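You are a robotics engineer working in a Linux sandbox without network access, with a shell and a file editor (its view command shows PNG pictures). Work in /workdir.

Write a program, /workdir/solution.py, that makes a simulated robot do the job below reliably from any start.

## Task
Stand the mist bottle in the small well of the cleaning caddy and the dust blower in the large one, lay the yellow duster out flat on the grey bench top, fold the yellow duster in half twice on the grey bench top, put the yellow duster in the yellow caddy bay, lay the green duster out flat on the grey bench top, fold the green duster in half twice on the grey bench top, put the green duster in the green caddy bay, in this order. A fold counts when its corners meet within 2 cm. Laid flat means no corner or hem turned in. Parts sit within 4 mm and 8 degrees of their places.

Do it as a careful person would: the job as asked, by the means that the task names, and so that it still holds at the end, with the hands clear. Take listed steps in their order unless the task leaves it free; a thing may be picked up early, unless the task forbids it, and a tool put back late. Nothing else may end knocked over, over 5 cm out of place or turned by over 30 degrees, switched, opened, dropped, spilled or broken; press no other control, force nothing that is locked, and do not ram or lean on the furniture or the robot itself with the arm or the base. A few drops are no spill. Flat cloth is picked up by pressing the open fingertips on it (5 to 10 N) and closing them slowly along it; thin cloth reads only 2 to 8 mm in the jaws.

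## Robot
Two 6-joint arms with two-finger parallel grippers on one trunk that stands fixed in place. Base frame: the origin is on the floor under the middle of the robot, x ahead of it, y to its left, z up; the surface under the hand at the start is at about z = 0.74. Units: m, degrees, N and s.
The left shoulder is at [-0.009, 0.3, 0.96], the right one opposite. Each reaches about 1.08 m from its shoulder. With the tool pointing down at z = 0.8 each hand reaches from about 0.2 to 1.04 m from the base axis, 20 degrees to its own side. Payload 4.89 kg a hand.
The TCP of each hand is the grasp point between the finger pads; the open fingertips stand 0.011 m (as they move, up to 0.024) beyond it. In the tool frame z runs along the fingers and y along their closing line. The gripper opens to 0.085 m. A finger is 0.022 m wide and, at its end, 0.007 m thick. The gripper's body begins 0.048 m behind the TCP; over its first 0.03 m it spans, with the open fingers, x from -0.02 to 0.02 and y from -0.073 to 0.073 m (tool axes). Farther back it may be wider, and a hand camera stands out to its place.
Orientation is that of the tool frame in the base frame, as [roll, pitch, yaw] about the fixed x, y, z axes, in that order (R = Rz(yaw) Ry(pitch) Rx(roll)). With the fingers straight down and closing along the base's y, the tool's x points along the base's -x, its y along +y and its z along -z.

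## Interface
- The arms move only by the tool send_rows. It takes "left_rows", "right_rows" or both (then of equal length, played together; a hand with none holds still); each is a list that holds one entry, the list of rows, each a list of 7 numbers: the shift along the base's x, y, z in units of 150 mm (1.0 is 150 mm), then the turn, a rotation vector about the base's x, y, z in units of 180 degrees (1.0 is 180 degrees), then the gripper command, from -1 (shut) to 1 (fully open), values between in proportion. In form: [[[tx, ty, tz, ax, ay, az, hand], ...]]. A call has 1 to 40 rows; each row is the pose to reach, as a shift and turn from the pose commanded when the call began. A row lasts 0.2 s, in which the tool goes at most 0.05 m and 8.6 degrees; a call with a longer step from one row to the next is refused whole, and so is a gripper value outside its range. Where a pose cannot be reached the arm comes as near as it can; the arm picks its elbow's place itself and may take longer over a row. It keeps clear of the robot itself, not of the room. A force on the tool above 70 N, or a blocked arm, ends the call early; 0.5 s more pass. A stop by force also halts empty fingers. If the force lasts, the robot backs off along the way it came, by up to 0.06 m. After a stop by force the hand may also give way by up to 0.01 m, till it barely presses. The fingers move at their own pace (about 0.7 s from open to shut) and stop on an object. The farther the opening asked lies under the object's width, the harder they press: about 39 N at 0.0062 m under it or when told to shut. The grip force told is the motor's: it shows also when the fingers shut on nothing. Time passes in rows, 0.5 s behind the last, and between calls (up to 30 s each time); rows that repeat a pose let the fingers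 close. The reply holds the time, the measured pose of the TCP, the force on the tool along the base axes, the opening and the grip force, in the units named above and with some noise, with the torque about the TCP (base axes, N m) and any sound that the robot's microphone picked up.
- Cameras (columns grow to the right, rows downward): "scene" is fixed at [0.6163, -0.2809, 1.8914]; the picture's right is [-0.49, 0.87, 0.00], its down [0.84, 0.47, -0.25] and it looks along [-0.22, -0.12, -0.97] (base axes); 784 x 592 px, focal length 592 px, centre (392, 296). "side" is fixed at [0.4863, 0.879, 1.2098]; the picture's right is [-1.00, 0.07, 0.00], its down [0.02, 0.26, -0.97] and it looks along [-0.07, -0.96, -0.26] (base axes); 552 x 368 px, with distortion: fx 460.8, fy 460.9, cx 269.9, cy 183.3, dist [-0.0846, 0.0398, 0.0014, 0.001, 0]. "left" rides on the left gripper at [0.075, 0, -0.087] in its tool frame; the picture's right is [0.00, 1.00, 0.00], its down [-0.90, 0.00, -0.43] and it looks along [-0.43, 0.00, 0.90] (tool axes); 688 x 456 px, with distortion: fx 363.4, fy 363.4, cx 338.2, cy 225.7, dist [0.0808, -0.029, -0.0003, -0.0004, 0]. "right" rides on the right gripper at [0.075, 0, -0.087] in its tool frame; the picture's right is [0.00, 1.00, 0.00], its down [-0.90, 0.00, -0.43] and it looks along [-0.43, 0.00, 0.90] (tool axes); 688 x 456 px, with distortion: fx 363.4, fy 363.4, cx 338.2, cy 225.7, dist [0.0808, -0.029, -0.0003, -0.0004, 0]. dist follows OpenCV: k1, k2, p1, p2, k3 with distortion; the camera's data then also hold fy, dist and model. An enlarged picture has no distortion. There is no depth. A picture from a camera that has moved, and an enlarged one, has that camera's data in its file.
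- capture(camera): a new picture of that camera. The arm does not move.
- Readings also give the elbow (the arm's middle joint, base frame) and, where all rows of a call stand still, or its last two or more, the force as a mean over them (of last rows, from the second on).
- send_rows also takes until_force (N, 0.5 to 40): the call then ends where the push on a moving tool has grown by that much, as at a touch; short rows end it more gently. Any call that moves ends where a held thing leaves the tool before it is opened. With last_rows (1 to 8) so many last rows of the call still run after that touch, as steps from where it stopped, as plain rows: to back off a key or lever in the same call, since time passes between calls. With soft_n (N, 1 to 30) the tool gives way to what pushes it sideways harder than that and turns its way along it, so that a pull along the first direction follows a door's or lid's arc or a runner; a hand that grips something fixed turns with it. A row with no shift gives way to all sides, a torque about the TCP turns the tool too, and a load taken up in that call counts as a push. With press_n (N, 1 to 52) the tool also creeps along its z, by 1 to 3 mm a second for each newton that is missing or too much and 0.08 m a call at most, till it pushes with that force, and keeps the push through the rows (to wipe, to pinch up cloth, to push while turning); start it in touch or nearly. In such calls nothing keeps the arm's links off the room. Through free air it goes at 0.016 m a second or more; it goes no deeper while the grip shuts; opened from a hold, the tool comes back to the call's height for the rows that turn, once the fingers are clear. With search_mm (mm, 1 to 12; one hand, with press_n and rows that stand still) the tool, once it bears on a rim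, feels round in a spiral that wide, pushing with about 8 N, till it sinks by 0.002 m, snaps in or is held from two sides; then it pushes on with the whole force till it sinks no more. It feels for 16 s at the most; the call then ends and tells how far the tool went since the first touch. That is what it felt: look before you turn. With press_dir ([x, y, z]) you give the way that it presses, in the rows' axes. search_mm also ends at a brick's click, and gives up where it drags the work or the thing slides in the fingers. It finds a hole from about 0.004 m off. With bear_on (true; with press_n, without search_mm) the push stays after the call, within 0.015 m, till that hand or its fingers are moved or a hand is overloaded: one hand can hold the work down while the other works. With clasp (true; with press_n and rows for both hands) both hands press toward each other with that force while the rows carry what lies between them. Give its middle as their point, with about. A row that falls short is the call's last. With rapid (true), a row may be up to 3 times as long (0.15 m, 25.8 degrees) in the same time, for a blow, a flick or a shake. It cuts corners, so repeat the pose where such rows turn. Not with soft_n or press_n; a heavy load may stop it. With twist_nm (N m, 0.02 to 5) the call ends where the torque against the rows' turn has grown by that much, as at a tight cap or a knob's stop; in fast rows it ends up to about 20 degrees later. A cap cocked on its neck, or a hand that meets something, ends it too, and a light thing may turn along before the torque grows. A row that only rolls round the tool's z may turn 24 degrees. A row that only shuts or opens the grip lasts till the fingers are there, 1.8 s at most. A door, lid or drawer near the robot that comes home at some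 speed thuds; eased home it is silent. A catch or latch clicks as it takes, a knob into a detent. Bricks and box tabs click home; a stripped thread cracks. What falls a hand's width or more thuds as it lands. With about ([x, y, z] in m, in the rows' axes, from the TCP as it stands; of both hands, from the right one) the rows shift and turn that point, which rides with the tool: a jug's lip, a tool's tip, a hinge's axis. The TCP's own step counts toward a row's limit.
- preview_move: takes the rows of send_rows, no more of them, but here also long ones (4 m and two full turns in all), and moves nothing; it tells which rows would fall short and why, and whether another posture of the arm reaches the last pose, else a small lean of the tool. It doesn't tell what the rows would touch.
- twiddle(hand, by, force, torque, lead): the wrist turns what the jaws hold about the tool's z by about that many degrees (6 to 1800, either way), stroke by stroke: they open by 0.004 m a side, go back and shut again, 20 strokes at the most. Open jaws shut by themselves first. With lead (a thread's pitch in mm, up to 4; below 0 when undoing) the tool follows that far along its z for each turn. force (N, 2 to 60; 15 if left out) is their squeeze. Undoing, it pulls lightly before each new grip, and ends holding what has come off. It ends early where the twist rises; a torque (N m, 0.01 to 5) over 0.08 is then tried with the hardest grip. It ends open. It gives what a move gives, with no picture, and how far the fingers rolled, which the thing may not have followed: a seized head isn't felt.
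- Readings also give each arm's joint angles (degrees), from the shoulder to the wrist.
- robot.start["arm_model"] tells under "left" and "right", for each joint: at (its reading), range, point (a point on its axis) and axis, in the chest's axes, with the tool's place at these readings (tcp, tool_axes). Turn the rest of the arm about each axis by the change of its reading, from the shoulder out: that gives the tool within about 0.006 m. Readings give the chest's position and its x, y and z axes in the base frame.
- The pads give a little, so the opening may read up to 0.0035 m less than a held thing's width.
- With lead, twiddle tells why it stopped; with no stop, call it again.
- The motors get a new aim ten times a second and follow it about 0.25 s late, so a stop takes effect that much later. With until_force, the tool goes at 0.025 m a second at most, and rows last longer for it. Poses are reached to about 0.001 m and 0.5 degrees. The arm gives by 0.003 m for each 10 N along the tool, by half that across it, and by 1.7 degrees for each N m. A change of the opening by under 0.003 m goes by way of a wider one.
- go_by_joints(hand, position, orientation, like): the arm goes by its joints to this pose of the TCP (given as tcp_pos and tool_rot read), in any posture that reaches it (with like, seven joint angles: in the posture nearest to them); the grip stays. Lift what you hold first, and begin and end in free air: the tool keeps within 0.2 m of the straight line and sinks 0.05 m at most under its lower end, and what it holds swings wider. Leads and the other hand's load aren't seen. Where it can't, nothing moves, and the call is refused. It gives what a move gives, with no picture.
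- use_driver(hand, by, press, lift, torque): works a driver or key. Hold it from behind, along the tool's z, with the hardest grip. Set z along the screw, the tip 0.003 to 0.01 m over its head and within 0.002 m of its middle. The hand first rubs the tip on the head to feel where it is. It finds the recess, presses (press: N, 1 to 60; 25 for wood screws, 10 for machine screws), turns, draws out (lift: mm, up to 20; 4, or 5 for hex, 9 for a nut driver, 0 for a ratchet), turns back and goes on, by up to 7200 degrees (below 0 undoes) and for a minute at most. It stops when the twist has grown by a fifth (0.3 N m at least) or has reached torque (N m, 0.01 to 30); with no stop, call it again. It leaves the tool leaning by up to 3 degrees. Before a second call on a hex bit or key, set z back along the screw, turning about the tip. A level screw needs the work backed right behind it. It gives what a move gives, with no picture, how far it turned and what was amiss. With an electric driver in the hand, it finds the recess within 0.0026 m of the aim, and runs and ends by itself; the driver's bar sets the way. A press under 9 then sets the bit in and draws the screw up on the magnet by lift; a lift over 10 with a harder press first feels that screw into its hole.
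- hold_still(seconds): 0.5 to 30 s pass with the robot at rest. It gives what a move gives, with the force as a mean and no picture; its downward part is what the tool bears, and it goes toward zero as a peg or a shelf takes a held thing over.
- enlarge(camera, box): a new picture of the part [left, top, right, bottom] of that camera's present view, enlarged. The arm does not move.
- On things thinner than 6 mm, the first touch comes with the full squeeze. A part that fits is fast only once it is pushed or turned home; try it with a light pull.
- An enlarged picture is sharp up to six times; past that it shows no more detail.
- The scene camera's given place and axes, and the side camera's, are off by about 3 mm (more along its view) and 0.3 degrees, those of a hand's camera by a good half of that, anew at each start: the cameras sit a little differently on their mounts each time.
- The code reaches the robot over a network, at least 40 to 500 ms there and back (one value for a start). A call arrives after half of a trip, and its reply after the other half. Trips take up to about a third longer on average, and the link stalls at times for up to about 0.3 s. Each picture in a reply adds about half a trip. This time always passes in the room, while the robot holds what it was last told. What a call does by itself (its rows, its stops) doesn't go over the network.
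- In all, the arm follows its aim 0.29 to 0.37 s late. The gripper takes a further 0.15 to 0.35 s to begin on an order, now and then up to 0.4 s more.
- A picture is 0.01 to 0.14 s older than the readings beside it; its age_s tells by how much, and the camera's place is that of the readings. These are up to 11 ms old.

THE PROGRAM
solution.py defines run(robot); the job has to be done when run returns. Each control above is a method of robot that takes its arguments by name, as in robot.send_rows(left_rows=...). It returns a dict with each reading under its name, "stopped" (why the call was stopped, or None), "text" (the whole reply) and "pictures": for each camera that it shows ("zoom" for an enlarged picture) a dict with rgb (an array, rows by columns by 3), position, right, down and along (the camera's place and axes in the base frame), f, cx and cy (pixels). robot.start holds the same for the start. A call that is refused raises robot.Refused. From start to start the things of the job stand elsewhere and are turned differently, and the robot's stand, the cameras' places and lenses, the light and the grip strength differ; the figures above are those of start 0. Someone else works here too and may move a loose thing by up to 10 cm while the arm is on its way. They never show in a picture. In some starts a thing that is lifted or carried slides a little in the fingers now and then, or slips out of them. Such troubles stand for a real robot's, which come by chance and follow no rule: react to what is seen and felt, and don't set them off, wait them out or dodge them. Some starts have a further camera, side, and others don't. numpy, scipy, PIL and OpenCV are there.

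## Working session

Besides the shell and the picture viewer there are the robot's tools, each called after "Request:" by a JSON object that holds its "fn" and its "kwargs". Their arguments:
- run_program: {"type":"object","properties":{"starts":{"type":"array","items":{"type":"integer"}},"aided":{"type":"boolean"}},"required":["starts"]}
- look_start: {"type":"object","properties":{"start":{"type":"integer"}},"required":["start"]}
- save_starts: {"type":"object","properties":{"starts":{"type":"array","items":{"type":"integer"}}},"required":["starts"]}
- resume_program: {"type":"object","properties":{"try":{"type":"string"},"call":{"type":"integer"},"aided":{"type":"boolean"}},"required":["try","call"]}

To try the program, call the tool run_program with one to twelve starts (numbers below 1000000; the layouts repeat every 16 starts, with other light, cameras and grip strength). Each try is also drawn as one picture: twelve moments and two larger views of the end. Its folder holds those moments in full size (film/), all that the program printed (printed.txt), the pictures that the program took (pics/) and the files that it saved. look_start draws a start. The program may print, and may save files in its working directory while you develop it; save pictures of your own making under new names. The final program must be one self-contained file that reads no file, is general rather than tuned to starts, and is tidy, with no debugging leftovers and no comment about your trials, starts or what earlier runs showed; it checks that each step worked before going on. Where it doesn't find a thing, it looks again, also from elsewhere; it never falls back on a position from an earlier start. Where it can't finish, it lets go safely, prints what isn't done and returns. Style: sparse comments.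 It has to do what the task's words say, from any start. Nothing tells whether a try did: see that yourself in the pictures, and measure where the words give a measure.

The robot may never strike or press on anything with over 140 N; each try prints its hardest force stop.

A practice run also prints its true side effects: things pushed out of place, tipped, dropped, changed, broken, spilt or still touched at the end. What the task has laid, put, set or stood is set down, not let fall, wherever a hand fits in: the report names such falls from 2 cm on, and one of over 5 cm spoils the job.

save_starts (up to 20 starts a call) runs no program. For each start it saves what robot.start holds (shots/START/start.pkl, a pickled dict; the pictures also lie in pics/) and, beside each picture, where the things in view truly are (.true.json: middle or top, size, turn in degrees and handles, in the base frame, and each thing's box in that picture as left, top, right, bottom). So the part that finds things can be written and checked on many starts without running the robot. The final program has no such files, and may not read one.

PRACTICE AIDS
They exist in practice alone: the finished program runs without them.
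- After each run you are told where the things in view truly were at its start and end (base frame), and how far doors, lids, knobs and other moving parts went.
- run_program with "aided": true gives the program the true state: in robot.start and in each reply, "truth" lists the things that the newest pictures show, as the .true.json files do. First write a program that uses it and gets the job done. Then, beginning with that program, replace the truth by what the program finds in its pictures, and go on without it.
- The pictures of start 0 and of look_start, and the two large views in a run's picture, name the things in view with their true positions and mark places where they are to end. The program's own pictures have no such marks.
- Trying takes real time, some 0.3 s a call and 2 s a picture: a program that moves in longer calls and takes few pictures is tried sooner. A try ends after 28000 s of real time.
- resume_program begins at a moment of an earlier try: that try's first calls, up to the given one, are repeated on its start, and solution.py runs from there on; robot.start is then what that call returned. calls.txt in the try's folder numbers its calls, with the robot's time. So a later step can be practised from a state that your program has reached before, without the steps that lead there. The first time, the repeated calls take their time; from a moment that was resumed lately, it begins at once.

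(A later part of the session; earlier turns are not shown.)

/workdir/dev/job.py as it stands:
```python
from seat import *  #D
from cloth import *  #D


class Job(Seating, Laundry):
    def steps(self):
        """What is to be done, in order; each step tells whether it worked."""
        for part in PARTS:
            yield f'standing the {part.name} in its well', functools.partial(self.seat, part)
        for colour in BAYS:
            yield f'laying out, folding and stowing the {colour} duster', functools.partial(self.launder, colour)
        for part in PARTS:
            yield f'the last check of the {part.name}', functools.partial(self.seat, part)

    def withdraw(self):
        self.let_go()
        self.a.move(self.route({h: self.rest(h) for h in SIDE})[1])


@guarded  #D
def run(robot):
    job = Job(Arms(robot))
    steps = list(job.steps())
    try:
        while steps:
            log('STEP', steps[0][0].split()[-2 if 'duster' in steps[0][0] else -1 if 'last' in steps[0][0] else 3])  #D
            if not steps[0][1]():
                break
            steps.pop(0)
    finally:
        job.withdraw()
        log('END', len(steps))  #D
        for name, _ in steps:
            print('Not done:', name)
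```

View /tmp/m.png

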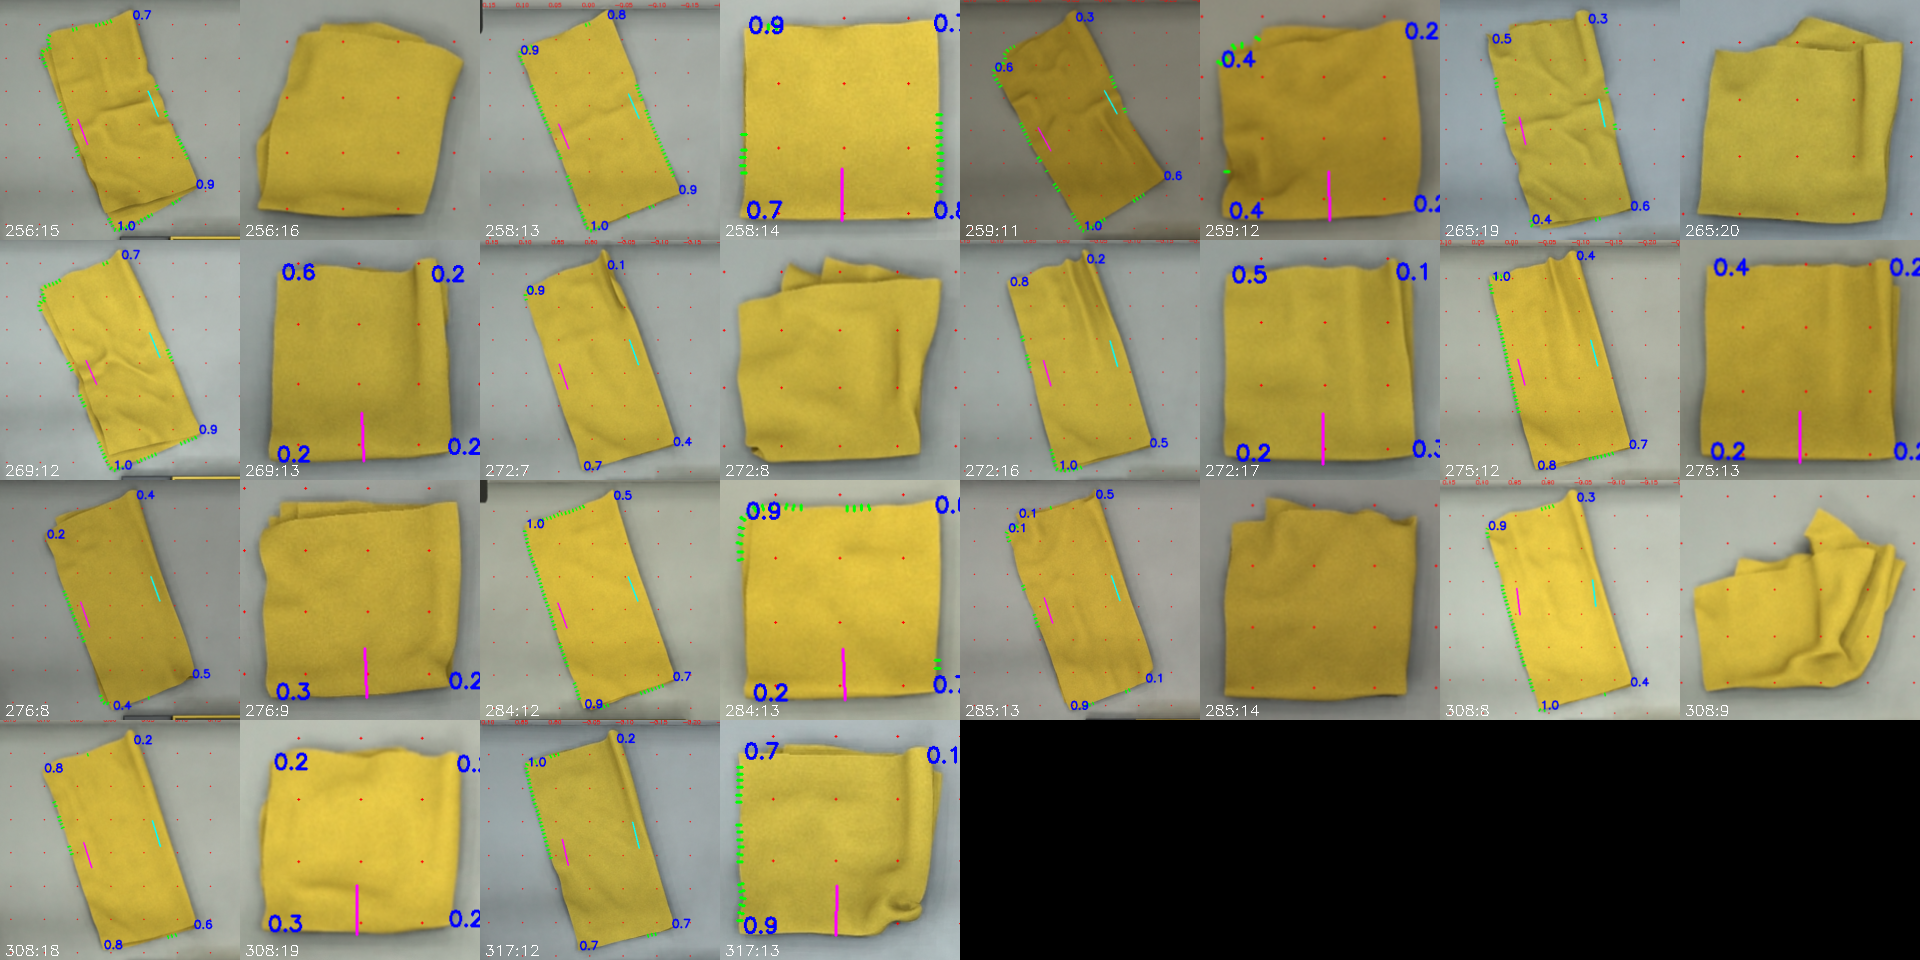

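```bash
cd /workdir; wc -l dev/*.py solution.py; cat dev/cloth.py
```

```text
   281 dev/base.py
   691 dev/cloth.py
   540 dev/cloth_015.py
   626 dev/cloth_018.py
   672 dev/cloth_020.py
   679 dev/cloth_024.py
   726 dev/cloth_025.py
   370 dev/cloth_old.py
    15 dev/corn.py
    46 dev/corner_t.py
    83 dev/dbg.py
    70 dev/fake.py
   180 dev/hands.py
   172 dev/hands_023.py
    34 dev/job.py
   471 dev/lib.py
   392 dev/lib_015.py
   401 dev/lib_018.py
   408 dev/lib_020.py
   448 dev/lib_022.py
   460 dev/lib_023.py
    33 dev/mkset.py
    17 dev/montage.py
    13 dev/ol_t.py
    13 dev/pick.py
    12 dev/plan_t.py
    17 dev/pol_t.py
   243 dev/seat.py
   205 dev/seat_023.py
    21 dev/seq.py
    14 dev/sharp_t.py
    12 dev/show.py
   251 dev/sight.py
   237 dev/sight_022.py
   249 dev/sight_023.py
     6 dev/stereo_t.py
    29 dev/story.py
    14 dev/top.py
    54 solution.py
  9205 total
from hands import *  #D
SIZE = 0.29
KEEN = 53
SKEW = way(-71)
LIGHT = (0.038, 3)
P = dict(opening=0.042, inset=0.018, bias=0.004, pace=0.006, force=9, limit=1e9, gap=0.02)  #D

Spot = namedtuple('Spot', 'middle inner cost shift slant', defaults=(0.0, 1, np.zeros(3)))
Stance = namedtuple('Stance', 'cost middle inner shift yaw lean R balls')


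def quadrilateral(xy):
    """The four outermost points, anticlockwise from the far left."""
    hull = cv2.convexHull(xy[:, :2].astype(np.float32))[:, 0].astype(float)
    pick = [int(np.argmax(hull @ way(45 + 90 * k)[:2])) for k in range(4)]
    for k in list(range(4)) * 3:
        d = hull[pick[(k + 1) % 4]] - hull[pick[k - 1]]
        pick[k] = int(np.argmax(hull @ vec(d[1], -d[0])))
    return np.c_[hull[pick], np.zeros(4)]


def squared(xy):
    """Where the lines along the four sides of an outline meet, anticlockwise from the far left."""
    quad, lines = quadrilateral(xy), []
    for a, b in zip(quad, np.roll(quad, -1, 0)):
        u = unit(b - a)
        s, off = (xy - a) @ u / max(norm(b - a), 1e-6), (xy - a) @ cross(UP, u)
        side = xy[(np.abs(s - 0.5) < 0.38) & (np.abs(off) < 0.035), :2].astype(np.float32)
        if len(side) < 10:
            return quad
        dx, dy, x, y = cv2.fitLine(side, cv2.DIST_L1, 0, 1e-5, 1e-3).ravel()
        lines.append(cross(vec(x, y, 1), vec(x + dx, y + dy, 1)))
    meet = np.array([cross(lines[k - 1], lines[k]) for k in range(4)])
    meet = meet * XY / np.where(np.abs(meet[:, 2:]) > 1e-6, meet[:, 2:], 1e-6)
    return np.where(np.linalg.norm(meet - quad, axis=1, keepdims=True) < 0.05, meet, quad)


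class Duster(Outline):
    def __init__(self, relief):
        super().__init__(relief)
        self.share = cv2.contourArea(self.xy[:, :2].astype(np.float32)) / SIZE ** 2
        self.middle = (self.xy.min(0) + self.xy.max(0)) / 2
        inner = cv2.erode(relief.mask.astype(np.uint8), disc(5)) > 0
        self.top = cv2.medianBlur(np.clip(relief.height * inner * 2000, 0, 255).astype(np.uint8), 25).max() / 2000
        self.corners = {int(i): self.corner(i) for i in self.peaks(35)}
        self.quad = squared(self.xy)
        self.sides = np.linalg.norm(np.roll(self.quad, -1, 0) - self.quad, axis=1)
        self.tips = np.array([self.xy[np.argmin(np.linalg.norm(self.xy - p, axis=1))] for p in self.quad])
        self.blunt = np.linalg.norm(self.tips - self.quad, axis=1)
        self.keen = np.array([self.keenness[np.linalg.norm(self.xy - p, axis=1) < 0.025].max() for p in self.tips])
        self.turned = self.blunt * (self.keen < KEEN)
        quad = self.quad[:, :2].astype(np.float32)
        self.wavy = max(abs(cv2.pointPolygonTest(quad, tuple(map(float, p[:2])), True)) for p in self.xy)
        spokes = [turn(UP, -90 * k) @ (p - self.quad.mean(0)) for k, p in enumerate(self.quad)]
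        self.square = self.quad.mean(0) + [turn(UP, 90 * k) @ unit(sum(spokes)) * SIZE / 2 ** 0.5 for k in range(4)]

    def slack(self, i, j):
        """How much nearer two corners lie than those of a flat duster."""
        return norm(self.square[i] - self.square[j]) - norm(self.tips[i] - self.tips[j])

    def flat(self, leeway):
        return (self.share > 0.955 - 0.025 * leeway and self.sides.min() > SIZE - 0.011 - 0.01 * leeway and self.top < 0.018
                and self.wavy < 0.009 + 0.01 * leeway ** 2 and self.blunt.max() < 0.012 + 0.016 * leeway ** 2
                and self.turned.max() < 0.011 + 0.012 * leeway ** 4)

    def measured(self, spine):
        """How far each point of the rim lies along, and in from, the side that faces this way."""
        k = self.facing(spine)
        along = unit(self.quad[(k + 1) % 4] - self.quad[k])
        return (self.xy - self.quad[k]) @ along, (self.xy - self.quad[k]) @ cross(UP, along)

    def strip_gap(self):
        """How far apart the corners lie after one fold: what one layer is too long, the other is too short."""
        s, d = self.measured(SKEW)
        ends = [d[s < s.min() + 0.04].max(), d[s > s.max() - 0.04].max()]
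        if min(ends) < 0.125 or np.ptp(s) < SIZE - 0.025 or self.share < 0.43 or self.top > 0.03:
            return 1.0
        return float(np.hypot(max(0, 2 * max(ends) + 0.004 - SIZE), max(0, np.ptp(s[d > 0.11]) - SIZE)))

    def stack_gap(self):
        """The same after two folds."""
        s, d = self.measured(way(180))
        if d.max() < 0.12 or self.share < 0.205 or self.top > 0.05:
            return 1.0
        return float(np.hypot(max(0, 2 * d.max() + 0.006 - SIZE), max(0, 1.3 * (np.ptp(s[d > 0.7 * d.max()]) + 0.002 - SIZE / 2))))

    def hems(self, i):
        runs = [self.xy[self.part(i + 3 * s, 14, s)] for s in (1, -1)]
        return runs, [unit(p[-4:].mean(0) - p[:4].mean(0)) for p in runs]

    def corner(self, i):
        """How much a point of the rim looks like a corner of the cloth: square, thin, with straight hems."""
        runs, ways = self.hems(i)
        angle = np.degrees(np.arccos(np.clip(ways[0] @ ways[1], -1, 1)))
        wobble = max(np.abs((p - p.mean(0)) @ cross(UP, w)).max() for p, w in zip(runs, ways))
        thin = sorted(np.percentile(self.thick[self.part(i, 22, s)], 20) for s in (1, -1))
        return float(ramp(abs(angle - 86), 48, 12) * (0.7 + 0.3 * ramp(wobble, 0.005, 0.002))
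                     * (0.2 + 0.45 * ramp(thin[0], 0.012, 0.006) + 0.35 * ramp(thin[1], 0.016, 0.006)))

    def apart(self, i, j):
        return min((i - j) % self.n, (j - i) % self.n) * self.STEP

    def holds(self):
        """Points of the rim worth taking hold of: its corners, and where a hem runs out of sight."""
        found = dict(self.corners)
        thin = ndimage.minimum_filter1d(self.thick < 0.007, 21, mode='wrap')
        for i in np.flatnonzero(thin & ~(np.roll(thin, 1) & np.roll(thin, -1))):
            if all(self.apart(i, j) > 0.05 for j in found):
                found[int(i)] = 0.0
        return found

    def pairs(self, widest):
        """(promise, i, j) for holding up the rim from point i to point j; best are two neighbouring corners."""
        holds, found = self.holds(), []
        for i, j in itertools.permutations(holds, 2):
            part, d = self.part(i, (j - i) % self.n), norm(self.xy[i] - self.xy[j])
            if not 0.09 < d < widest or len(part) > self.n / 2:
                continue
            between = max([q for k, q in holds.items() if k in part[15:-15]], default=0)
            hem = np.mean(ramp(self.thick[part], 0.011, 0.006)) * ramp(d / len(part) / self.STEP, 0.75, 0.93)
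            wide = (min(d, SIZE) - 4 * max(0, d - SIZE - 0.008)) / SIZE
            beyond = max(0, cv2.contourArea(self.xy[part, :2].astype(np.float32), True)) / SIZE ** 2
            sure = 0.7 * holds[i] * holds[j] + 0.2 * (holds[i] + holds[j]) - 0.4 * between - 1.5 * beyond
            found.append((sure + wide * (0.7 + 0.6 * hem), i, j))
        return sorted(found, reverse=True)

    def spots(self, i, opening):
        """Ways to pinch the rim at point i."""
        _, ways = self.hems(i)
        d = unit(cross(UP, ways[0] - ways[1]))
        sharp = float(ramp(ways[0] @ ways[1], -0.9, -0.3))
        found = []
        for angle, deeper in itertools.product((0, -40, 40), (0, 0.018, 0.036) if self.share < 0.7 else (0,)):
            u = turn(UP, angle) @ d
            middle = self.xy[i] + d * (0.016 - 0.007 * (1 - sharp) + deeper) + u * opening / 2
            under = np.array([[middle + u * s + cross(UP, u) * t for s in np.linspace(-0.55, 0.65, 30) * opening]
                              for t in (-0.006, 0.006)])
            off = 1 - self.relief.covers(under).mean()
            hem = ramp(self.relief.seen(self.relief.lines, self.relief.behind(under)).max(1).min(), 0.025, 0.05)
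            found.append(Spot(middle, u, abs(angle) / 100 + 2 * off + 20 * max(0, self.relief.at(under).max() - 0.007)
                              + 20 * deeper + 1.2 * hem * (1 - self.corners.get(i, 0))))
        return sorted(found, key=lambda spot: spot.cost)[:4]

    def run(self, a, b):
        """Points from a to b and the length of cloth up to each."""
        line = np.linspace(a, b, 100)
        line[:, 2] = ndimage.gaussian_filter1d(self.relief.at(line), 1.5)
        return line * XY, np.r_[0, np.cumsum(np.linalg.norm(np.diff(line, axis=0), axis=1))]

    def facing(self, d):
        """The side whose outside looks most nearly along d."""
        return int(np.argmax([cross(unit(self.quad[(k + 1) % 4] - self.quad[k]), UP) @ d for k in range(4)]))

    def halfway(self, k, inset):
        """The middle of side k by length of cloth, this far inside the rim."""
        a, b = self.quad[k % 4], self.quad[(k + 1) % 4]
        along = unit(b - a)
        inward = cross(UP, along)
        line, s = self.run(a + along * 0.004 + inward * 0.02, b - along * 0.004 + inward * 0.02)
        p = line[np.searchsorted(s, s[-1] / 2)] - inward * 0.02
        rim = self.xy[np.abs((self.xy - p) @ along) < 0.012]
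        rim = rim[np.linalg.norm(rim - p, axis=1) < 0.05]
        return p + inward * (inset + (np.median((rim - p) @ inward) if len(rim) else 0))


class Pinching(Lookout):
    """The pinches that work cloth."""

    def stances(self, hand, spots, opening, z=FELT):
        """The ways for a hand to stand on any of these spots with both fingertips, cheapest first."""
        found = []
        for p, d, cost, shift, slant in spots:
            for yaw, lean in itertools.product((heading(d) - 90, heading(d) + 90), range(-40, 41, 8)):
                R = down(yaw, lean)
                t, end = touching(p, R, opening, z), touching(p + d * shift * opening / 2, R, 0, z)
                (span, roll), (last, _) = stretch(hand, t + UP * 0.03, R), stretch(hand, end, R)
                if max(span, last) > 0.808 or not -150 < roll < 160 or R[:, 2] @ slant < slant @ slant:
                    continue
                if P.get('outward') and hand == 'left' and R[1, 0] < 0: continue  #D
                balls = np.vstack([body(hand, t, R, opening), gripper(end, R)])
                if self.room.gap(balls) > 0.002:
                    found.append(Stance(cost + abs(lean) / 60 + abs(wrap(yaw)) / 200, p, d, shift, yaw, lean, R, balls))
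        return sorted(found, key=lambda s: s.cost)

    def plans(self, spots, opening, z=FELT):
        """(cost, stance of each hand) for one or two lists of spots, cheapest first."""
        found = []
        for hands in itertools.permutations(SIDE, len(spots)):
            for both in itertools.product(*[self.stances(h, s, opening, z) for h, s in zip(hands, spots)]):
                found.append((sum(s.cost for s in both), dict(zip(hands, both))))
        return (p for p in sorted(found, key=lambda p: p[0]) if len(spots) == 1 or gap(*[s.balls for s in p[1].values()]) > 0.012)

    def above(self, plan, opening, z=FELT):
        goals = {h: self.rest(h) for h in SIDE}
        for h, s in plan.items():
            t = touching(s.middle, s.R, opening, z)
            goals[h] = [(t + UP * 0.04, reaching(h, t + UP * 0.04, s.R, 0.812), jaw(opening)), (t - s.R[:, 2] * 0.005, s.R)]
        return goals

    def press(self, hands, force, **options):
        for _ in range(3):
            self.a.play({h: [self.a.pose(h)] * 3 for h in hands}, press_n=force, **options)
            if min(self.a.force(h)[2] for h in hands) > 0.4 * force:
                break

    def pinch(self, plan, opening, z=FELT, force=6, alone=True):
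        """Pinch up a pleat; with shift the inner finger stays where it is."""
        a = self.a
        self.travel({h: goal for h, goal in self.above(plan, opening, z).items() if alone or h in plan})
        self.press(plan, force)
        for h in plan: log('pressed', state(a, h))  #D
        pace = P['pace'] if P.get('trial') else 0.006  #D
        closing = np.linspace(0, 1, 2 + int(opening / (pace or 0.006)))[1:]
        # Rows that only shut the grip wait for the fingers, and meanwhile a lower layer creeps out; so each shifts a little.
        waver = 0.0006 * (np.arange(len(closing), 0, -1) % 2 * 2 - 1) * bool(pace)
        a.play({h: [(a.pos(h) + s.inner * (opening / 2 * f if s.shift else w), a.rot(h), jaw(opening * (1 - f)))
                    for f, w in zip(closing, waver)] for h, s in plan.items()}, press_n=force)
        weak = [h for h in plan if a.now[h + '_finger_force'] < 22]
        if weak:
            a.play({h: [(a.pos(h), a.rot(h), g) for g in (jaw(max(0.0032, a.width(h) + 0.0005)), SHUT)] for h in weak})
        for h in plan: log('pinched', state(a, h))  #D
        self.check(plan)

    def unpinch(self, inner, opening, more=0.0):
        """Press the pleat's foot on the bench and draw it out flat with the outer finger."""
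        a = self.a
        self.press(inner, 4)
        for h in inner: log('landed', state(a, h))  #D
        a.play({h: [(a.pos(h) - d * (opening / 2 + more) * f - a.rot(h)[:, 2] * (tip(opening * f) - tip(0)), a.rot(h), jaw(opening * f))
                    for f in np.linspace(0, 1, 8)[1:]] for h, d in inner.items()}, press_n=4)
        for h in inner: log('unpinched', state(a, h))  #D

    def holding(self, hand):
        return self.a.grip[hand] == SHUT and self.a.width(hand) > 0.00025

    def check(self, hands, stopped=None):
        if stopped or not all(map(self.holding, hands)):
            raise Mishap(stopped or 'the cloth is not in the fingers')

    def carry(self, *steps, **options):
        self.check(steps[0], self.a.move({h: [s[h] for s in steps] for h in steps[0]}, **options))

    def tips(self, hand):
        return self.a.pos(hand) + self.a.rot(hand)[:, 2] * tip(0)

    @staticmethod
    def held(hand, q, R):
        """A pose like R that puts the shut fingertips at q."""
        for _ in range(2):
            R = reaching(hand, q - R[:, 2] * tip(0), R, 0.808)
        return q - R[:, 2] * tip(0), R, SHUT

    def level(self, hand, q, yaw, lean):
        """A pose with both shut fingertips level on q, leaning as nearly as asked as the arm can."""
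        for other in sorted(range(-36, 37, 4), key=lambda x: abs(x - lean)):
            R = down(yaw, other)
            if stretch(hand, touching(q, R, 0, q[2]), R)[0] < 0.803:
< truncated lines 299-483 >
...ark(v, 'spread', choice[0])  #D
            self.pinch(choice[0], opening, force=force)
            return self.spread(*choice, opening, flip)
        holds = v.holds()
        for i in sorted(holds, key=lambda i: -holds[i] - 3 * norm(v.xy[i] - v.middle) - 0.3 * self.chance.random()):
            for _, plan in itertools.islice(self.plans([v.spots(i, opening)], opening), 6):
                (hand, stance), = plan.items()
                if self.route(self.above(plan, opening))[0] > 0:
                    self.mark(v, 'trail', plan)  #D
                    self.pinch(plan, opening, force=force)
                    self.trail(hand, opening, -np.sign(stance.R[:, 1] @ stance.inner))
                    return 0.0
        raise Mishap('no hold within reach')

    def stroke(self, v, places, slides, force):
        """Press shut fingertips on one or two places and slide them, or hold fast with no slide; tell whether the arms could."""
        a = self.a
        spots = [[Spot(p, way(heading(u) + x), 0.1 * (x != 0)) for x in (0, 45, -45, 90)] for p, u in zip(places, slides)]
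        for _, plan in itertools.islice(self.plans(spots, 0.0), 20):
            above = self.above(plan, 0.0)
            slide = {h: slides[int(norm(s.middle - places[0]) > 1e-6)] for h, s in plan.items()}
            start = {h: (*above[h][-1][:2], SHUT) for h in SIDE}
            if self.clearance({h: [(start[h][0] + slide[h] - UP * 0.005,)] for h in plan}, start) > 0 and self.route(above)[0] > 0:
                self.mark(v, 'stroke', plan)  #D
                self.travel(above)
                moving = [h for h in plan if slide[h].any()]
                for h in set(plan) - set(moving):
                    self.press([h], 3 * force, press_dir=[0, 0, -1], bear_on=True)
                self.press(moving, force, press_dir=[0, 0, -1])
                a.move({h: [(a.pos(h) + slide[h],)] for h in moving}, speed=0.025, press_n=force, press_dir=[0, 0, -1])
                log('drawn' if len(moving) == 2 else 'brush' if len(plan) == 2 else 'bare', slides, *[state(a, h) for h in plan])  #D
                a.move({h: [(a.pos(h) + UP * 0.025,)] for h in plan})
                return True
        log('cannot draw')  #D
        return False

    def draw_out(self, v, pair):
        """Slide two corners to where those of a flat duster would lie."""
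        ends = np.array([v.tips[k] + unit(v.square.mean(0) - v.square[k]) * (0.016 if v.keen[k] > KEEN else 0.035) for k in pair])
        apart = unit(ends[1] - ends[0])
        slides = v.square[pair,] - v.tips[pair,]
        slides += np.outer((-0.5, 0.5), apart) * (v.slack(*pair) + 0.006) - np.outer(slides @ apart, apart)
        x = (v.tips[pair,] + slides)[:, 0]
        slides[:, 0] += max(0, self.near + 0.02 - x.min()) - max(0, x.max() - self.wall + 0.03)
        return self.stroke(v, ends, slides, 4)

    def smooth(self, v):
        for first in sorted(itertools.combinations(range(4), 2), key=lambda pair: -v.slack(*pair))[:3]:
            if self.draw_out(v, first):
                rest = tuple(k for k in range(4) if k not in first)
                if v.slack(*rest) > 0.012:
                    self.draw_out(v, rest)
                return True
        return False

    def brush(self, v, k, angles):
        """Hold the duster's middle and brush outward over corner k, which opens it if it is turned up."""
        depth, out = np.clip(v.blunt[k], 0.008, 0.04), unit(v.square[k] - v.square.mean(0))
        for angle in angles:
            u = turn(UP, angle * np.sign(out[0] * out[1])) @ out
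            start = v.tips[k] - out * depth - u * 0.018
            if self.stroke(v, [start, start - u * 0.15], [u * (2 * depth + 0.032), 0 * u], 5):
                return True
        return False

    def flatten(self, colour, folded, tries=60):
        """Work the duster till it lies flat; give the look that shows it so."""
        strokes, brushed, rounds, idle, mishaps, best, width, smoothed = 0, 0, 0, 0, 0, 0.0, 0.0, []
        for _ in range(tries):
            if time.time() - T0 > P['limit']: raise TimeoutError  #D
            try:
                if self.astray:
                    self.fetch(colour, *(LIGHT if folded and not mishaps else (0.045, 7)))
                    folded = False
                v = self.look(colour)
                if v.flat(np.clip(rounds / 16 - 0.1, 0, 1)):
                    return v
                flip = False
                if v.share > 0.8 and v.sides.min() > SIZE - 0.075:
                    strokes, rounds, k = strokes + 1, rounds + 1, int(np.argmax(v.turned))
                    if v.turned[k] > 0.011 and (strokes > 1 or v.share > 0.94):
                        brushed += 1
                        flip = brushed > 2
                        if not flip and self.brush(v, k, (0, 20, 35) if brushed == 1 else (35, -20, 0)):
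                            continue
                    smoothed = smoothed * (strokes > 1) + [v.share]
                    if not flip and strokes <= 6 and np.sum(np.diff(smoothed) < 0.01) < 2 and self.smooth(v):
                        continue
                diagonal = width > 0.25 and v.share < 0.6
                idle = 0 if v.share > best + 0.05 else idle + (not diagonal or idle == 0)
                strokes, brushed, best = 0, 0, max(best, v.share)
                stuck = idle > (1 if v.share < 0.6 else 3) and v.share < 0.8 or folded and v.share < 0.3
                widest = 0.8 * np.ptp(v.xy[:, 1]) if diagonal else 0.315 if v.share > 0.38 else 1.0
                if flip: log('FLIP')  #D
                light = (v.share < 0.3 or v.share < 0.52 and (folded or idle > 0)) and not mishaps
                if light: log('LIGHT')  #D
                width, mishaps = self.shake_out(v, 0 if stuck else widest, flip, *(LIGHT if light else (0.05, 6))), 0
                folded = False
                if flip or not width:
                    best, idle = 0.0, 0
            except Mishap as e:  #D
                log('MISHAP', e, state(self.a, 'left'), state(self.a, 'right'))  #D
            #F except Mishap:
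                self.let_go()
                mishaps += 1
                self.astray |= mishaps % 3 == 0
        return None

    def let_go(self):
        """Set down on the strip whatever cloth the hands still hold."""
        a = self.a
        raised = [h for h in SIDE if self.holding(h) and self.tips(h)[2] > TOP + 0.06]
        if len(raised) == 1:
            a.move(self.route({OTHER[raised[0]]: self.rest(OTHER[raised[0]])})[1])
            try:
                return self.trail(raised[0], 0.04, SIDE[raised[0]])
            except Mishap:
                pass
        a.move({h: [self.held(h, at(self.tips(h), min(self.tips(h)[2], TOP + 0.03)), a.rot(h)) if self.holding(h) else (),
                    (None, None, max(a.grip[h], jaw(0.03)))] for h in SIDE})

    def laying(self, plan, spin, spine, ahead, length, tilt, drag, z=TOP):
        """The steps that lift a pinched fold, turn it by spin, and lay it down with its spine leading."""
        middle = sum(s.middle for s in plan.values()) / len(plan)
        hung = at(spine - ahead * (length + 0.02 + drag), z + length + 0.03)
        steps = [(at(middle, hung[2]), 0, 0), ((at(middle, hung[2]) + hung) / 2, 0.5, 0), (hung, 1, 0),
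                 (at(spine - ahead * (length + 0.01 + 0.4 * drag), z + length - 0.005 - drag / 8), 1, 0.2),
                 (at(spine - ahead * 0.025, z + 0.03), 1, 0.8), (at(spine, z + 0.012), 1, 1)]
        return [{h: self.held(h, p + turn(UP, spin * f) @ (s.middle - middle), turn(cross(UP, ahead), tilt * g) @ turn(UP, spin * f) @ s.R)
                 for h, s in plan.items()} for p, f, g in steps]

    def lay(self, plan, course):
        """Lift what is pinched, draw its ridge taut, lay it down and slip the fingers off it."""
        a = self.a
        self.carry(course(plan)[0], speed=0.1)
        if len(plan) == 2:
            apart = unit((self.tips('left') - self.tips('right')) * XY)
            before = norm(self.tips('left') - self.tips('right'))  #D
            a.move({h: [(a.pos(h) + apart * SIDE[h] * 0.012,)] for h in plan}, speed=0.008, until_force=1.5)
            log('tauten', norm(self.tips('left') - self.tips('right')) - before, (a.force('right') - a.force('left')) @ apart / 2)  #D
        steps = course({h: s._replace(middle=self.tips(h) * XY) for h, s in plan.items()})
        for h in plan: log('hung', state(a, h))  #D
        self.carry(*steps[1:3], speed=0.12, hold=2)
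        self.carry(*steps[3:], speed=0.1)
        for h in plan: log('laid', state(a, h))  #D
        a.move({h: [(a.pos(h) + UP * 0.012 * abs(a.rot(h)[2, 1]), None, jaw(0.028))] for h in plan}, speed=0.1)
        a.move({h: [(a.pos(h) - a.rot(h)[:, 2] * 0.04 + UP * 0.01,)] for h in plan}, speed=0.1)

    def folding(self, spots, across, spine, ahead, tilt, drag, opening):
        """How to pinch both ends of a line over the cloth and lay it down as the spine, what lay across now underneath."""
        spin, options = wrap(heading(ahead) - heading(across)), []
        for (cost, plan), part in itertools.product(itertools.islice(self.plans([[s] for s in spots], opening), 40), (1, 0.6, 0.2)):
            course = functools.partial(self.laying, spin=spin, spine=spine, ahead=ahead, length=SIZE / 2 - opening / 2, tilt=tilt * part, drag=drag)
            steps = course(plan)
            bent = max(degrees(step[h][1] @ (turn(UP, spin * f) @ s.R).T) for step, f in zip(steps, (0, 0.5, 1)) for h, s in plan.items())
            if all(-160 < stretch(h, *step[h][:2])[1] < 168 for step in steps for h in plan):
                options.append((cost + bent / 15 - part, plan, course, steps))
        for _, plan, course, steps in sorted(options, key=lambda option: option[0]):
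            if self.clearance({h: [s[h] for s in steps] for h in plan}, steps[0]) > 0 and self.route(self.above(plan, opening))[0] > 0:
                log('tilt', course.keywords['tilt'], _, {h: (s.yaw, s.lean) for h, s in plan.items()}, [round(degrees(s[h][1] @ plan[h].R.T)) for h in plan for s in steps[2::3]])  #D
                return plan, course
        raise Mishap('the fold is out of reach')

    def first_fold(self, v, opening=0.04):
        """Fold the duster into a slanting strip, which both arms can reach."""
        k = v.facing(way(0))
        ends = [v.halfway(k + j, 0.014) for j in (1, 3)]
        across = unit(cross(ends[0] - ends[1], UP))
        plan, course = self.folding([Spot(p - across * 0.002, across, 0, 0) for p in ends], across,
                                    vec(self.near + 0.17, self.mid, 0) + SKEW * 0.07, SKEW, 20, 0.07, opening)
        self.mark(v, 'fold', plan); log('FOLD', 1)  #D
        self.pinch(plan, opening, force=9)
        self.lay(plan, course)

    def second_fold(self, v, opening=0.042):
        """Fold the strip across, its spine toward the robot."""
        opening = P['opening']  #D
        k = v.facing(SKEW)
        spine, hems = v.halfway(k, 0.013), v.halfway(k + 2, P['inset'])
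        u = unit(spine - hems)
        across = cross(u, UP)
        spots = [Spot(p - across * P['bias'], across, 0, 0, slant) for p, slant in ((spine, -u * 0.13), (hems, u * 0.01))]
        plan, course = self.folding(spots, across, vec(self.near + 0.075, self.mid, 0), way(180), 25, 0.05, opening)
        self.mark(v, 'fold', plan); log('FOLD', 2, P['opening'], P['inset'], P['force'], P['pace'])  #D
        self.pinch(plan, opening, force=P['force'])
        log('CATCH', self.a.width('left'), self.a.width('right'))  #D
        if P.get('hook') and P['hook'](plan): return  #D
        self.lay(plan, course)

    def stow(self, colour, v, opening=0.065):
        """Take the folded duster by its spine and lay it in its bay."""
        k, z = v.facing(way(180)), FELT + 0.006
        inner, ahead = cross(UP, unit(v.quad[(k + 1) % 4] - v.quad[k])), -self.caddy.R[:, 0]
        course = functools.partial(self.laying, spin=wrap(heading(-ahead) - heading(inner)), spine=self.bay(colour) + ahead * 0.042,
                                   ahead=ahead, length=0.11, tilt=0, drag=0, z=TOP + 0.01)
        for _, plan in self.plans([[Spot(v.halfway(k, inset), inner, 20 * inset) for inset in (0.02, 0.028)]], opening, z):
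            (hand, _), = plan.items()
            steps = course(plan)
            if (self.clearance({hand: [step[hand] for step in steps]}, {OTHER[hand]: self.rest(OTHER[hand])[0], **steps[0]}) > 0
                    and self.route(self.above(plan, opening, z))[0] > 0):
                self.mark(v, 'stow', plan); log('STOW', {h: (s.yaw, s.lean) for h, s in plan.items()})  #D
                self.pinch(plan, opening, z, force=9)
                self.lay({hand: plan[hand]._replace(middle=self.tips(hand) * XY)}, course)
                self.astray = True
                return
        raise Mishap('no hold within reach')

    def stowed(self, colour, limit):
        """Whether the duster lies folded within its bay."""
        self.watch_caddy()
        middle = self.bay(colour)
        v = self.survey(colour, middle[:2] - 0.13, middle[:2] + 0.13)
        beyond = np.abs((v.relief.grid.points(FLOOR) - middle) @ self.caddy.R).max(2) > BAY[0] / 2
        spilt = (v.relief.patches & beyond).sum() * v.relief.grid.res ** 2
        log('INBAY', v.stack_gap(), spilt, (v.middle - middle)[:2])  #D
        return v.stack_gap() < limit and spilt < 0.0004

    def fold_and_stow(self, colour, v, limit):
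        """Take a flat duster through the steps, each only if the look before it shows the last one done."""
        for step, ready in ((self.first_fold, lambda v: v.flat(1)), (self.second_fold, lambda v: v.strip_gap() < limit),
                            (functools.partial(self.stow, colour), lambda v: v.stack_gap() < limit)):
            for tries_left in (2, 1, 0):
                seen, v = v or self.look(colour), None
                if not ready(seen):
                    log('REDO', seen.strip_gap(), seen.stack_gap())  #D
                    return False
                try:
                    step(seen)
                    break
                except Mishap as e:  #D
                    log('MISHAP', e, state(self.a, 'left'), state(self.a, 'right'))  #D
                #F except Mishap:
                    self.let_go()
                    if not tries_left:
                        return False
        return self.stowed(colour, limit)

    def launder(self, colour, tries=8):
        """Tell whether the duster could be laid flat, folded twice and put in its bay."""
        self.astray = True
        for n in range(tries):
            v = self.flatten(colour, n > 0)
            try:
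                if v and self.fold_and_stow(colour, v, P['gap'] + 0.001 * n):
                    return True
            except Mishap as e:  #D
                log('MISHAP', e, state(self.a, 'left'), state(self.a, 'right'))  #D
            #F except Mishap:
                self.let_go()
        return False
```

```bash
cd /workdir; cat solution.py; cat dev/job.py; cat dev/dbg.py
```

```text
import sys; sys.path.insert(0,'/workdir/dev')
from job import *
def shot(a,h,name,c,half):
    p=a.zoom(h,[c+vec(x,y,0)*half for x in(-1,1) for y in(-1,1)]); save(name+'.png',p.rgb); pickle.dump(p.data,open(name+'.pkl','wb'))
def aim(target,dist,yaw,pitch):
    R=down(yaw,pitch-25.5)
    return target-R@GAZE*dist-R@EYE,R,1.0
def close(w,name,c,yaws=(-90,-70,-110,-50),half=0.04):
    for pitch,yaw in itertools.product((50,40,30,20),yaws):
        goal={'left':[aim(c,0.27,yaw,pitch)],'right':w.rest('right')}
        if easy('left',*goal['left'][0][:2]) and w.route(goal)[0]>0:
            w.travel(goal,hold=2); return shot(w.a,'left',f'{name}{w.n:02d}',c,half)
    log('noview')
TRIALS=[(0.042,0.015,7,0.006),(0.042,0.021,12,0.006),(0.042,0.015,7,0),(0.032,0.021,9,0.006),(0.055,0.021,9,0.006),(0.042,0.021,7,0.02),(0.042,0.021,7,0.006)]
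@guarded
def run(robot):
    w=Job(Arms(robot)); a=w.a; S=start_no(); colour='yellow'; P['limit']=1900; log('STEP',colour); fake=os.environ.get('FAKE')
    def fold(v,setting,only):
        def hook(plan):
            P['outward']=P['trial']=False
            shot(a,'left',f'P{w.n:02d}',w.tips('left')+UP*0.012,0.022)
            if only:
                w.press(plan,5); o=P['opening']+0.004
                a.play({h:[(a.pos(h)+s.inner*0.0006*(-1)**i-a.rot(h)[:,2]*(tip(o*f)-tip(0)),a.rot(h),jaw(o*f)) for i,f in enumerate(np.linspace(0,1,8)[1:])] for h,s in plan.items()},press_n=5)
            return only
        P.update(zip(('opening','inset','force','pace'),setting),hook=hook,outward=True,trial=True)
        try:
            try: w.second_fold(v)
            except Mishap as e:
                if 'reach' not in str(e): raise
                log('inward'); P['outward']=False; w.second_fold(v)
        finally: P['outward']=P['trial']=False
    t=S*2
    for n in range(1 if fake else 9):
        if time.time()-T0>P['limit']-300: return
        v=w.flatten(colour,n>0)
        if not v: return
        try:
            w.first_fold(v); v=w.look(colour)
            if v.strip_gap()>0.035: log('REDO'); continue
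            for _ in range(4 if (S//16)%2==0 and not fake else 0):
                if time.time()-T0>P['limit']: return
                t+=1; fold(v,TRIALS[t%len(TRIALS)],True); v=w.look(colour)
                k=v.facing(SKEW)
                if v.sides[(k+2)%4]<SIZE-0.012:
                    p,q=v.quad[(k+2)%4],v.quad[(k+3)%4]; u=unit(q-p); i=cross(UP,u); d=(SIZE+0.006-v.sides[(k+2)%4])/2
                    w.stroke(v,[p+u*0.02+i*0.03,q-u*0.02+i*0.03],[-u*d,u*d],5); v=w.look(colour)
                if v.strip_gap()>0.045: break
            if v.strip_gap()>0.035: log('REDO'); continue
            fold(v,(0.042,(0.015,0.021)[(S+n)%2],9,0.006),False); v=w.look(colour); close(w,'F',at(v.quad[v.facing(way(90))],TOP)+vec(-0.01,-0.008,0))
            if v.stack_gap()<0.04:
                w.stow(colour,v); w.stowed(colour,0.02)
                close(w,'G',w.bay(colour)+vec(0.06,0.06,0))
        except Mishap as e: log('MISHAP',e); w.let_go()
from seat import *  #D
from cloth import *  #D


class Job(Seating, Laundry):
    def steps(self):
        """What is to be done, in order; each step tells whether it worked."""
        for part in PARTS:
            yield f'standing the {part.name} in its well', functools.partial(self.seat, part)
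        for colour in BAYS:
            yield f'laying out, folding and stowing the {colour} duster', functools.partial(self.launder, colour)
        for part in PARTS:
            yield f'the last check of the {part.name}', functools.partial(self.seat, part)

    def withdraw(self):
        self.let_go()
        self.a.move(self.route({h: self.rest(h) for h in SIDE})[1])


@guarded  #D
def run(robot):
    job = Job(Arms(robot))
    steps = list(job.steps())
    try:
        while steps:
            log('STEP', steps[0][0].split()[-2 if 'duster' in steps[0][0] else -1 if 'last' in steps[0][0] else 3])  #D
            if not steps[0][1]():
                break
            steps.pop(0)
    finally:
        job.withdraw()
        log('END', len(steps))  #D
        for name, _ in steps:
            print('Not done:', name)
import sys,os,re,time,json,pickle
sys.path.insert(0,'/workdir/dev')
from lib import *
import lib
_f=None; T0=time.time(); CALLS=[0]; NOW=[0.0]
def start_no():
    m=re.search(r'start(\d+)',os.getcwd()); return int(m.group(1)) if m else 0
def fmt(x):
    if isinstance(x,np.ndarray): return np.array2string(x,precision=3,suppress_small=True,separator=',').replace(' ','').replace('\n','')
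    if isinstance(x,(float,np.floating)): return f'{x:.4g}'
    if isinstance(x,(list,tuple)): return '('+' '.join(map(fmt,x))+')'
    if isinstance(x,dict): return '{'+' '.join(f'{k}:{fmt(v)}' for k,v in x.items())+'}'
    return str(x)
def log(*a):
    global _f
    if _f is None: _f=open('log.txt','a')
    print(f'[{NOW[0]:.0f}|{time.time()-T0:.0f}|c{CALLS[0]}]',*map(fmt,a),file=_f,flush=True)
KNOWN=('stops so far','time_s','left_','right_','chest','left joints allow','right joints allow')
TRUTH=[None]
def note(self,r):
    CALLS[0]+=1
    if 'truth' in r: TRUTH[0]=r['truth']
    if 'left_tcp_pos' in r:
        self.now=r; NOW[0]=r['time_s']
        for l in r['text'].split('\n'):
            if not l.startswith(KNOWN) and 'as much as was asked' not in l and l.strip(): log('   note:',l[:200])
    return r
lib.Arms.note=note
def thing(name,truth=None):
    return next((t for t in (truth or TRUTH[0] or []) if t['name']==name),None)
def state(a,h):
    r=a.now; return f"{h} {r[h+'_tcp_pos']} {r[h+'_tool_rot']} F{r.get(h+'_mean force',r[h+'_force'])} w={r[h+'_grip_width']} ff={r[h+'_finger_force']}"
def save(name,rgb): cv2.imwrite(name,rgb[...,::-1])
def load(f):
    d=json.load(open(f[:-4]+'.json')); d['rgb']=cv2.imread(f)[...,::-1].copy(); return Picture(d)
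def draw(r,marks=(),top=0.03,ticks=True):
    col=cv2.applyColorMap(np.clip(r.height/top*255,0,255).astype(np.uint8),cv2.COLORMAP_TURBO)[...,::-1].copy()
    col[~r.sure]=col[~r.sure]//2; col[~r.mask]=0
    im=r.rgb.copy(); g=r.grid
    if ticks:
        for x in np.arange(0,1.2,0.05):
            for y in np.arange(-1,1,0.05):
                u=g.cell(vec(x,y)).astype(int); cv2.circle(im,tuple(map(int,u)),1,(255,0,0),-1)
                if abs(x)<1e-6: cv2.putText(im,f'{y:.2f}',(int(u[0])-14,12),0,0.35,(255,0,0))
                if abs(y)<1e-6: cv2.putText(im,f'{x:.2f}',(2,int(u[1])+4),0,0.35,(255,0,0))
    for m in marks:
        if m[0]=='o': cv2.circle(im,tuple(map(int,g.cell(m[1]))),5,m[2],1)
        if m[0]=='l': cv2.line(im,tuple(map(int,g.cell(m[1]))),tuple(map(int,g.cell(m[2]))),m[3],2)
        if m[0]=='t': cv2.putText(im,m[2],tuple(map(int,g.cell(m[1]))),0,0.7,(0,0,255),2)
        if m[0]=='T': cv2.putText(im,m[2],tuple(map(int,g.cell(m[1]))),0,0.9,(0,0,255),2)
    return np.hstack([im,col])

def guarded(f):
    def run(robot):
        try: f(robot)
        except Exception:
            import traceback
            log('CRASH',traceback.format_exc())
            if os.environ.get('FAKE'): raise
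            print('crash, see log')
    return run

def peeker(robot,a):
    n=[0]
    def peek(points=None):
        cam='side' if 'side' in robot.start['pictures'] else 'scene'
        pic=Picture(robot.start['pictures'][cam]); c=at(a.pos('right')+vec(0,0.04,0),0.84) if points is None else points
        uv=pic.project(c); H,W=pic.rgb.shape[:2]; w=0.22*pic.f[0]/norm(c-pic.pos); h=w*H/W
        m=np.clip(uv,[w,h],[W-w,H-h]); box=[int(x) for x in (m[0]-w,m[1]-h,m[0]+w,m[1]+h)]
        n[0]+=1; save(f'P{n[0]:02d}.png',a.note(robot.enlarge(camera=cam,box=box))['pictures']['zoom']['rgb'])
    return peek


def true_pose(part):
    t=thing(part.name)
    return t and ('TRUE',np.array(t['centre']),t.get('tilt'))
SHOTS=[0]
def shot(shape,pictures,pose):
    out=[]
    for s in shape.sightings(pictures,pose):
        s.marks(shape,pose); im=s.view.rgb.copy(); c=s.canvas
        im[(c!=np.roll(c,1,0))|(c!=np.roll(c,1,1))]=(255,0,255); out.append(im)
    SHOTS[0]+=1; save(f'S{SHOTS[0]:02d}.png',np.hstack(out))
```

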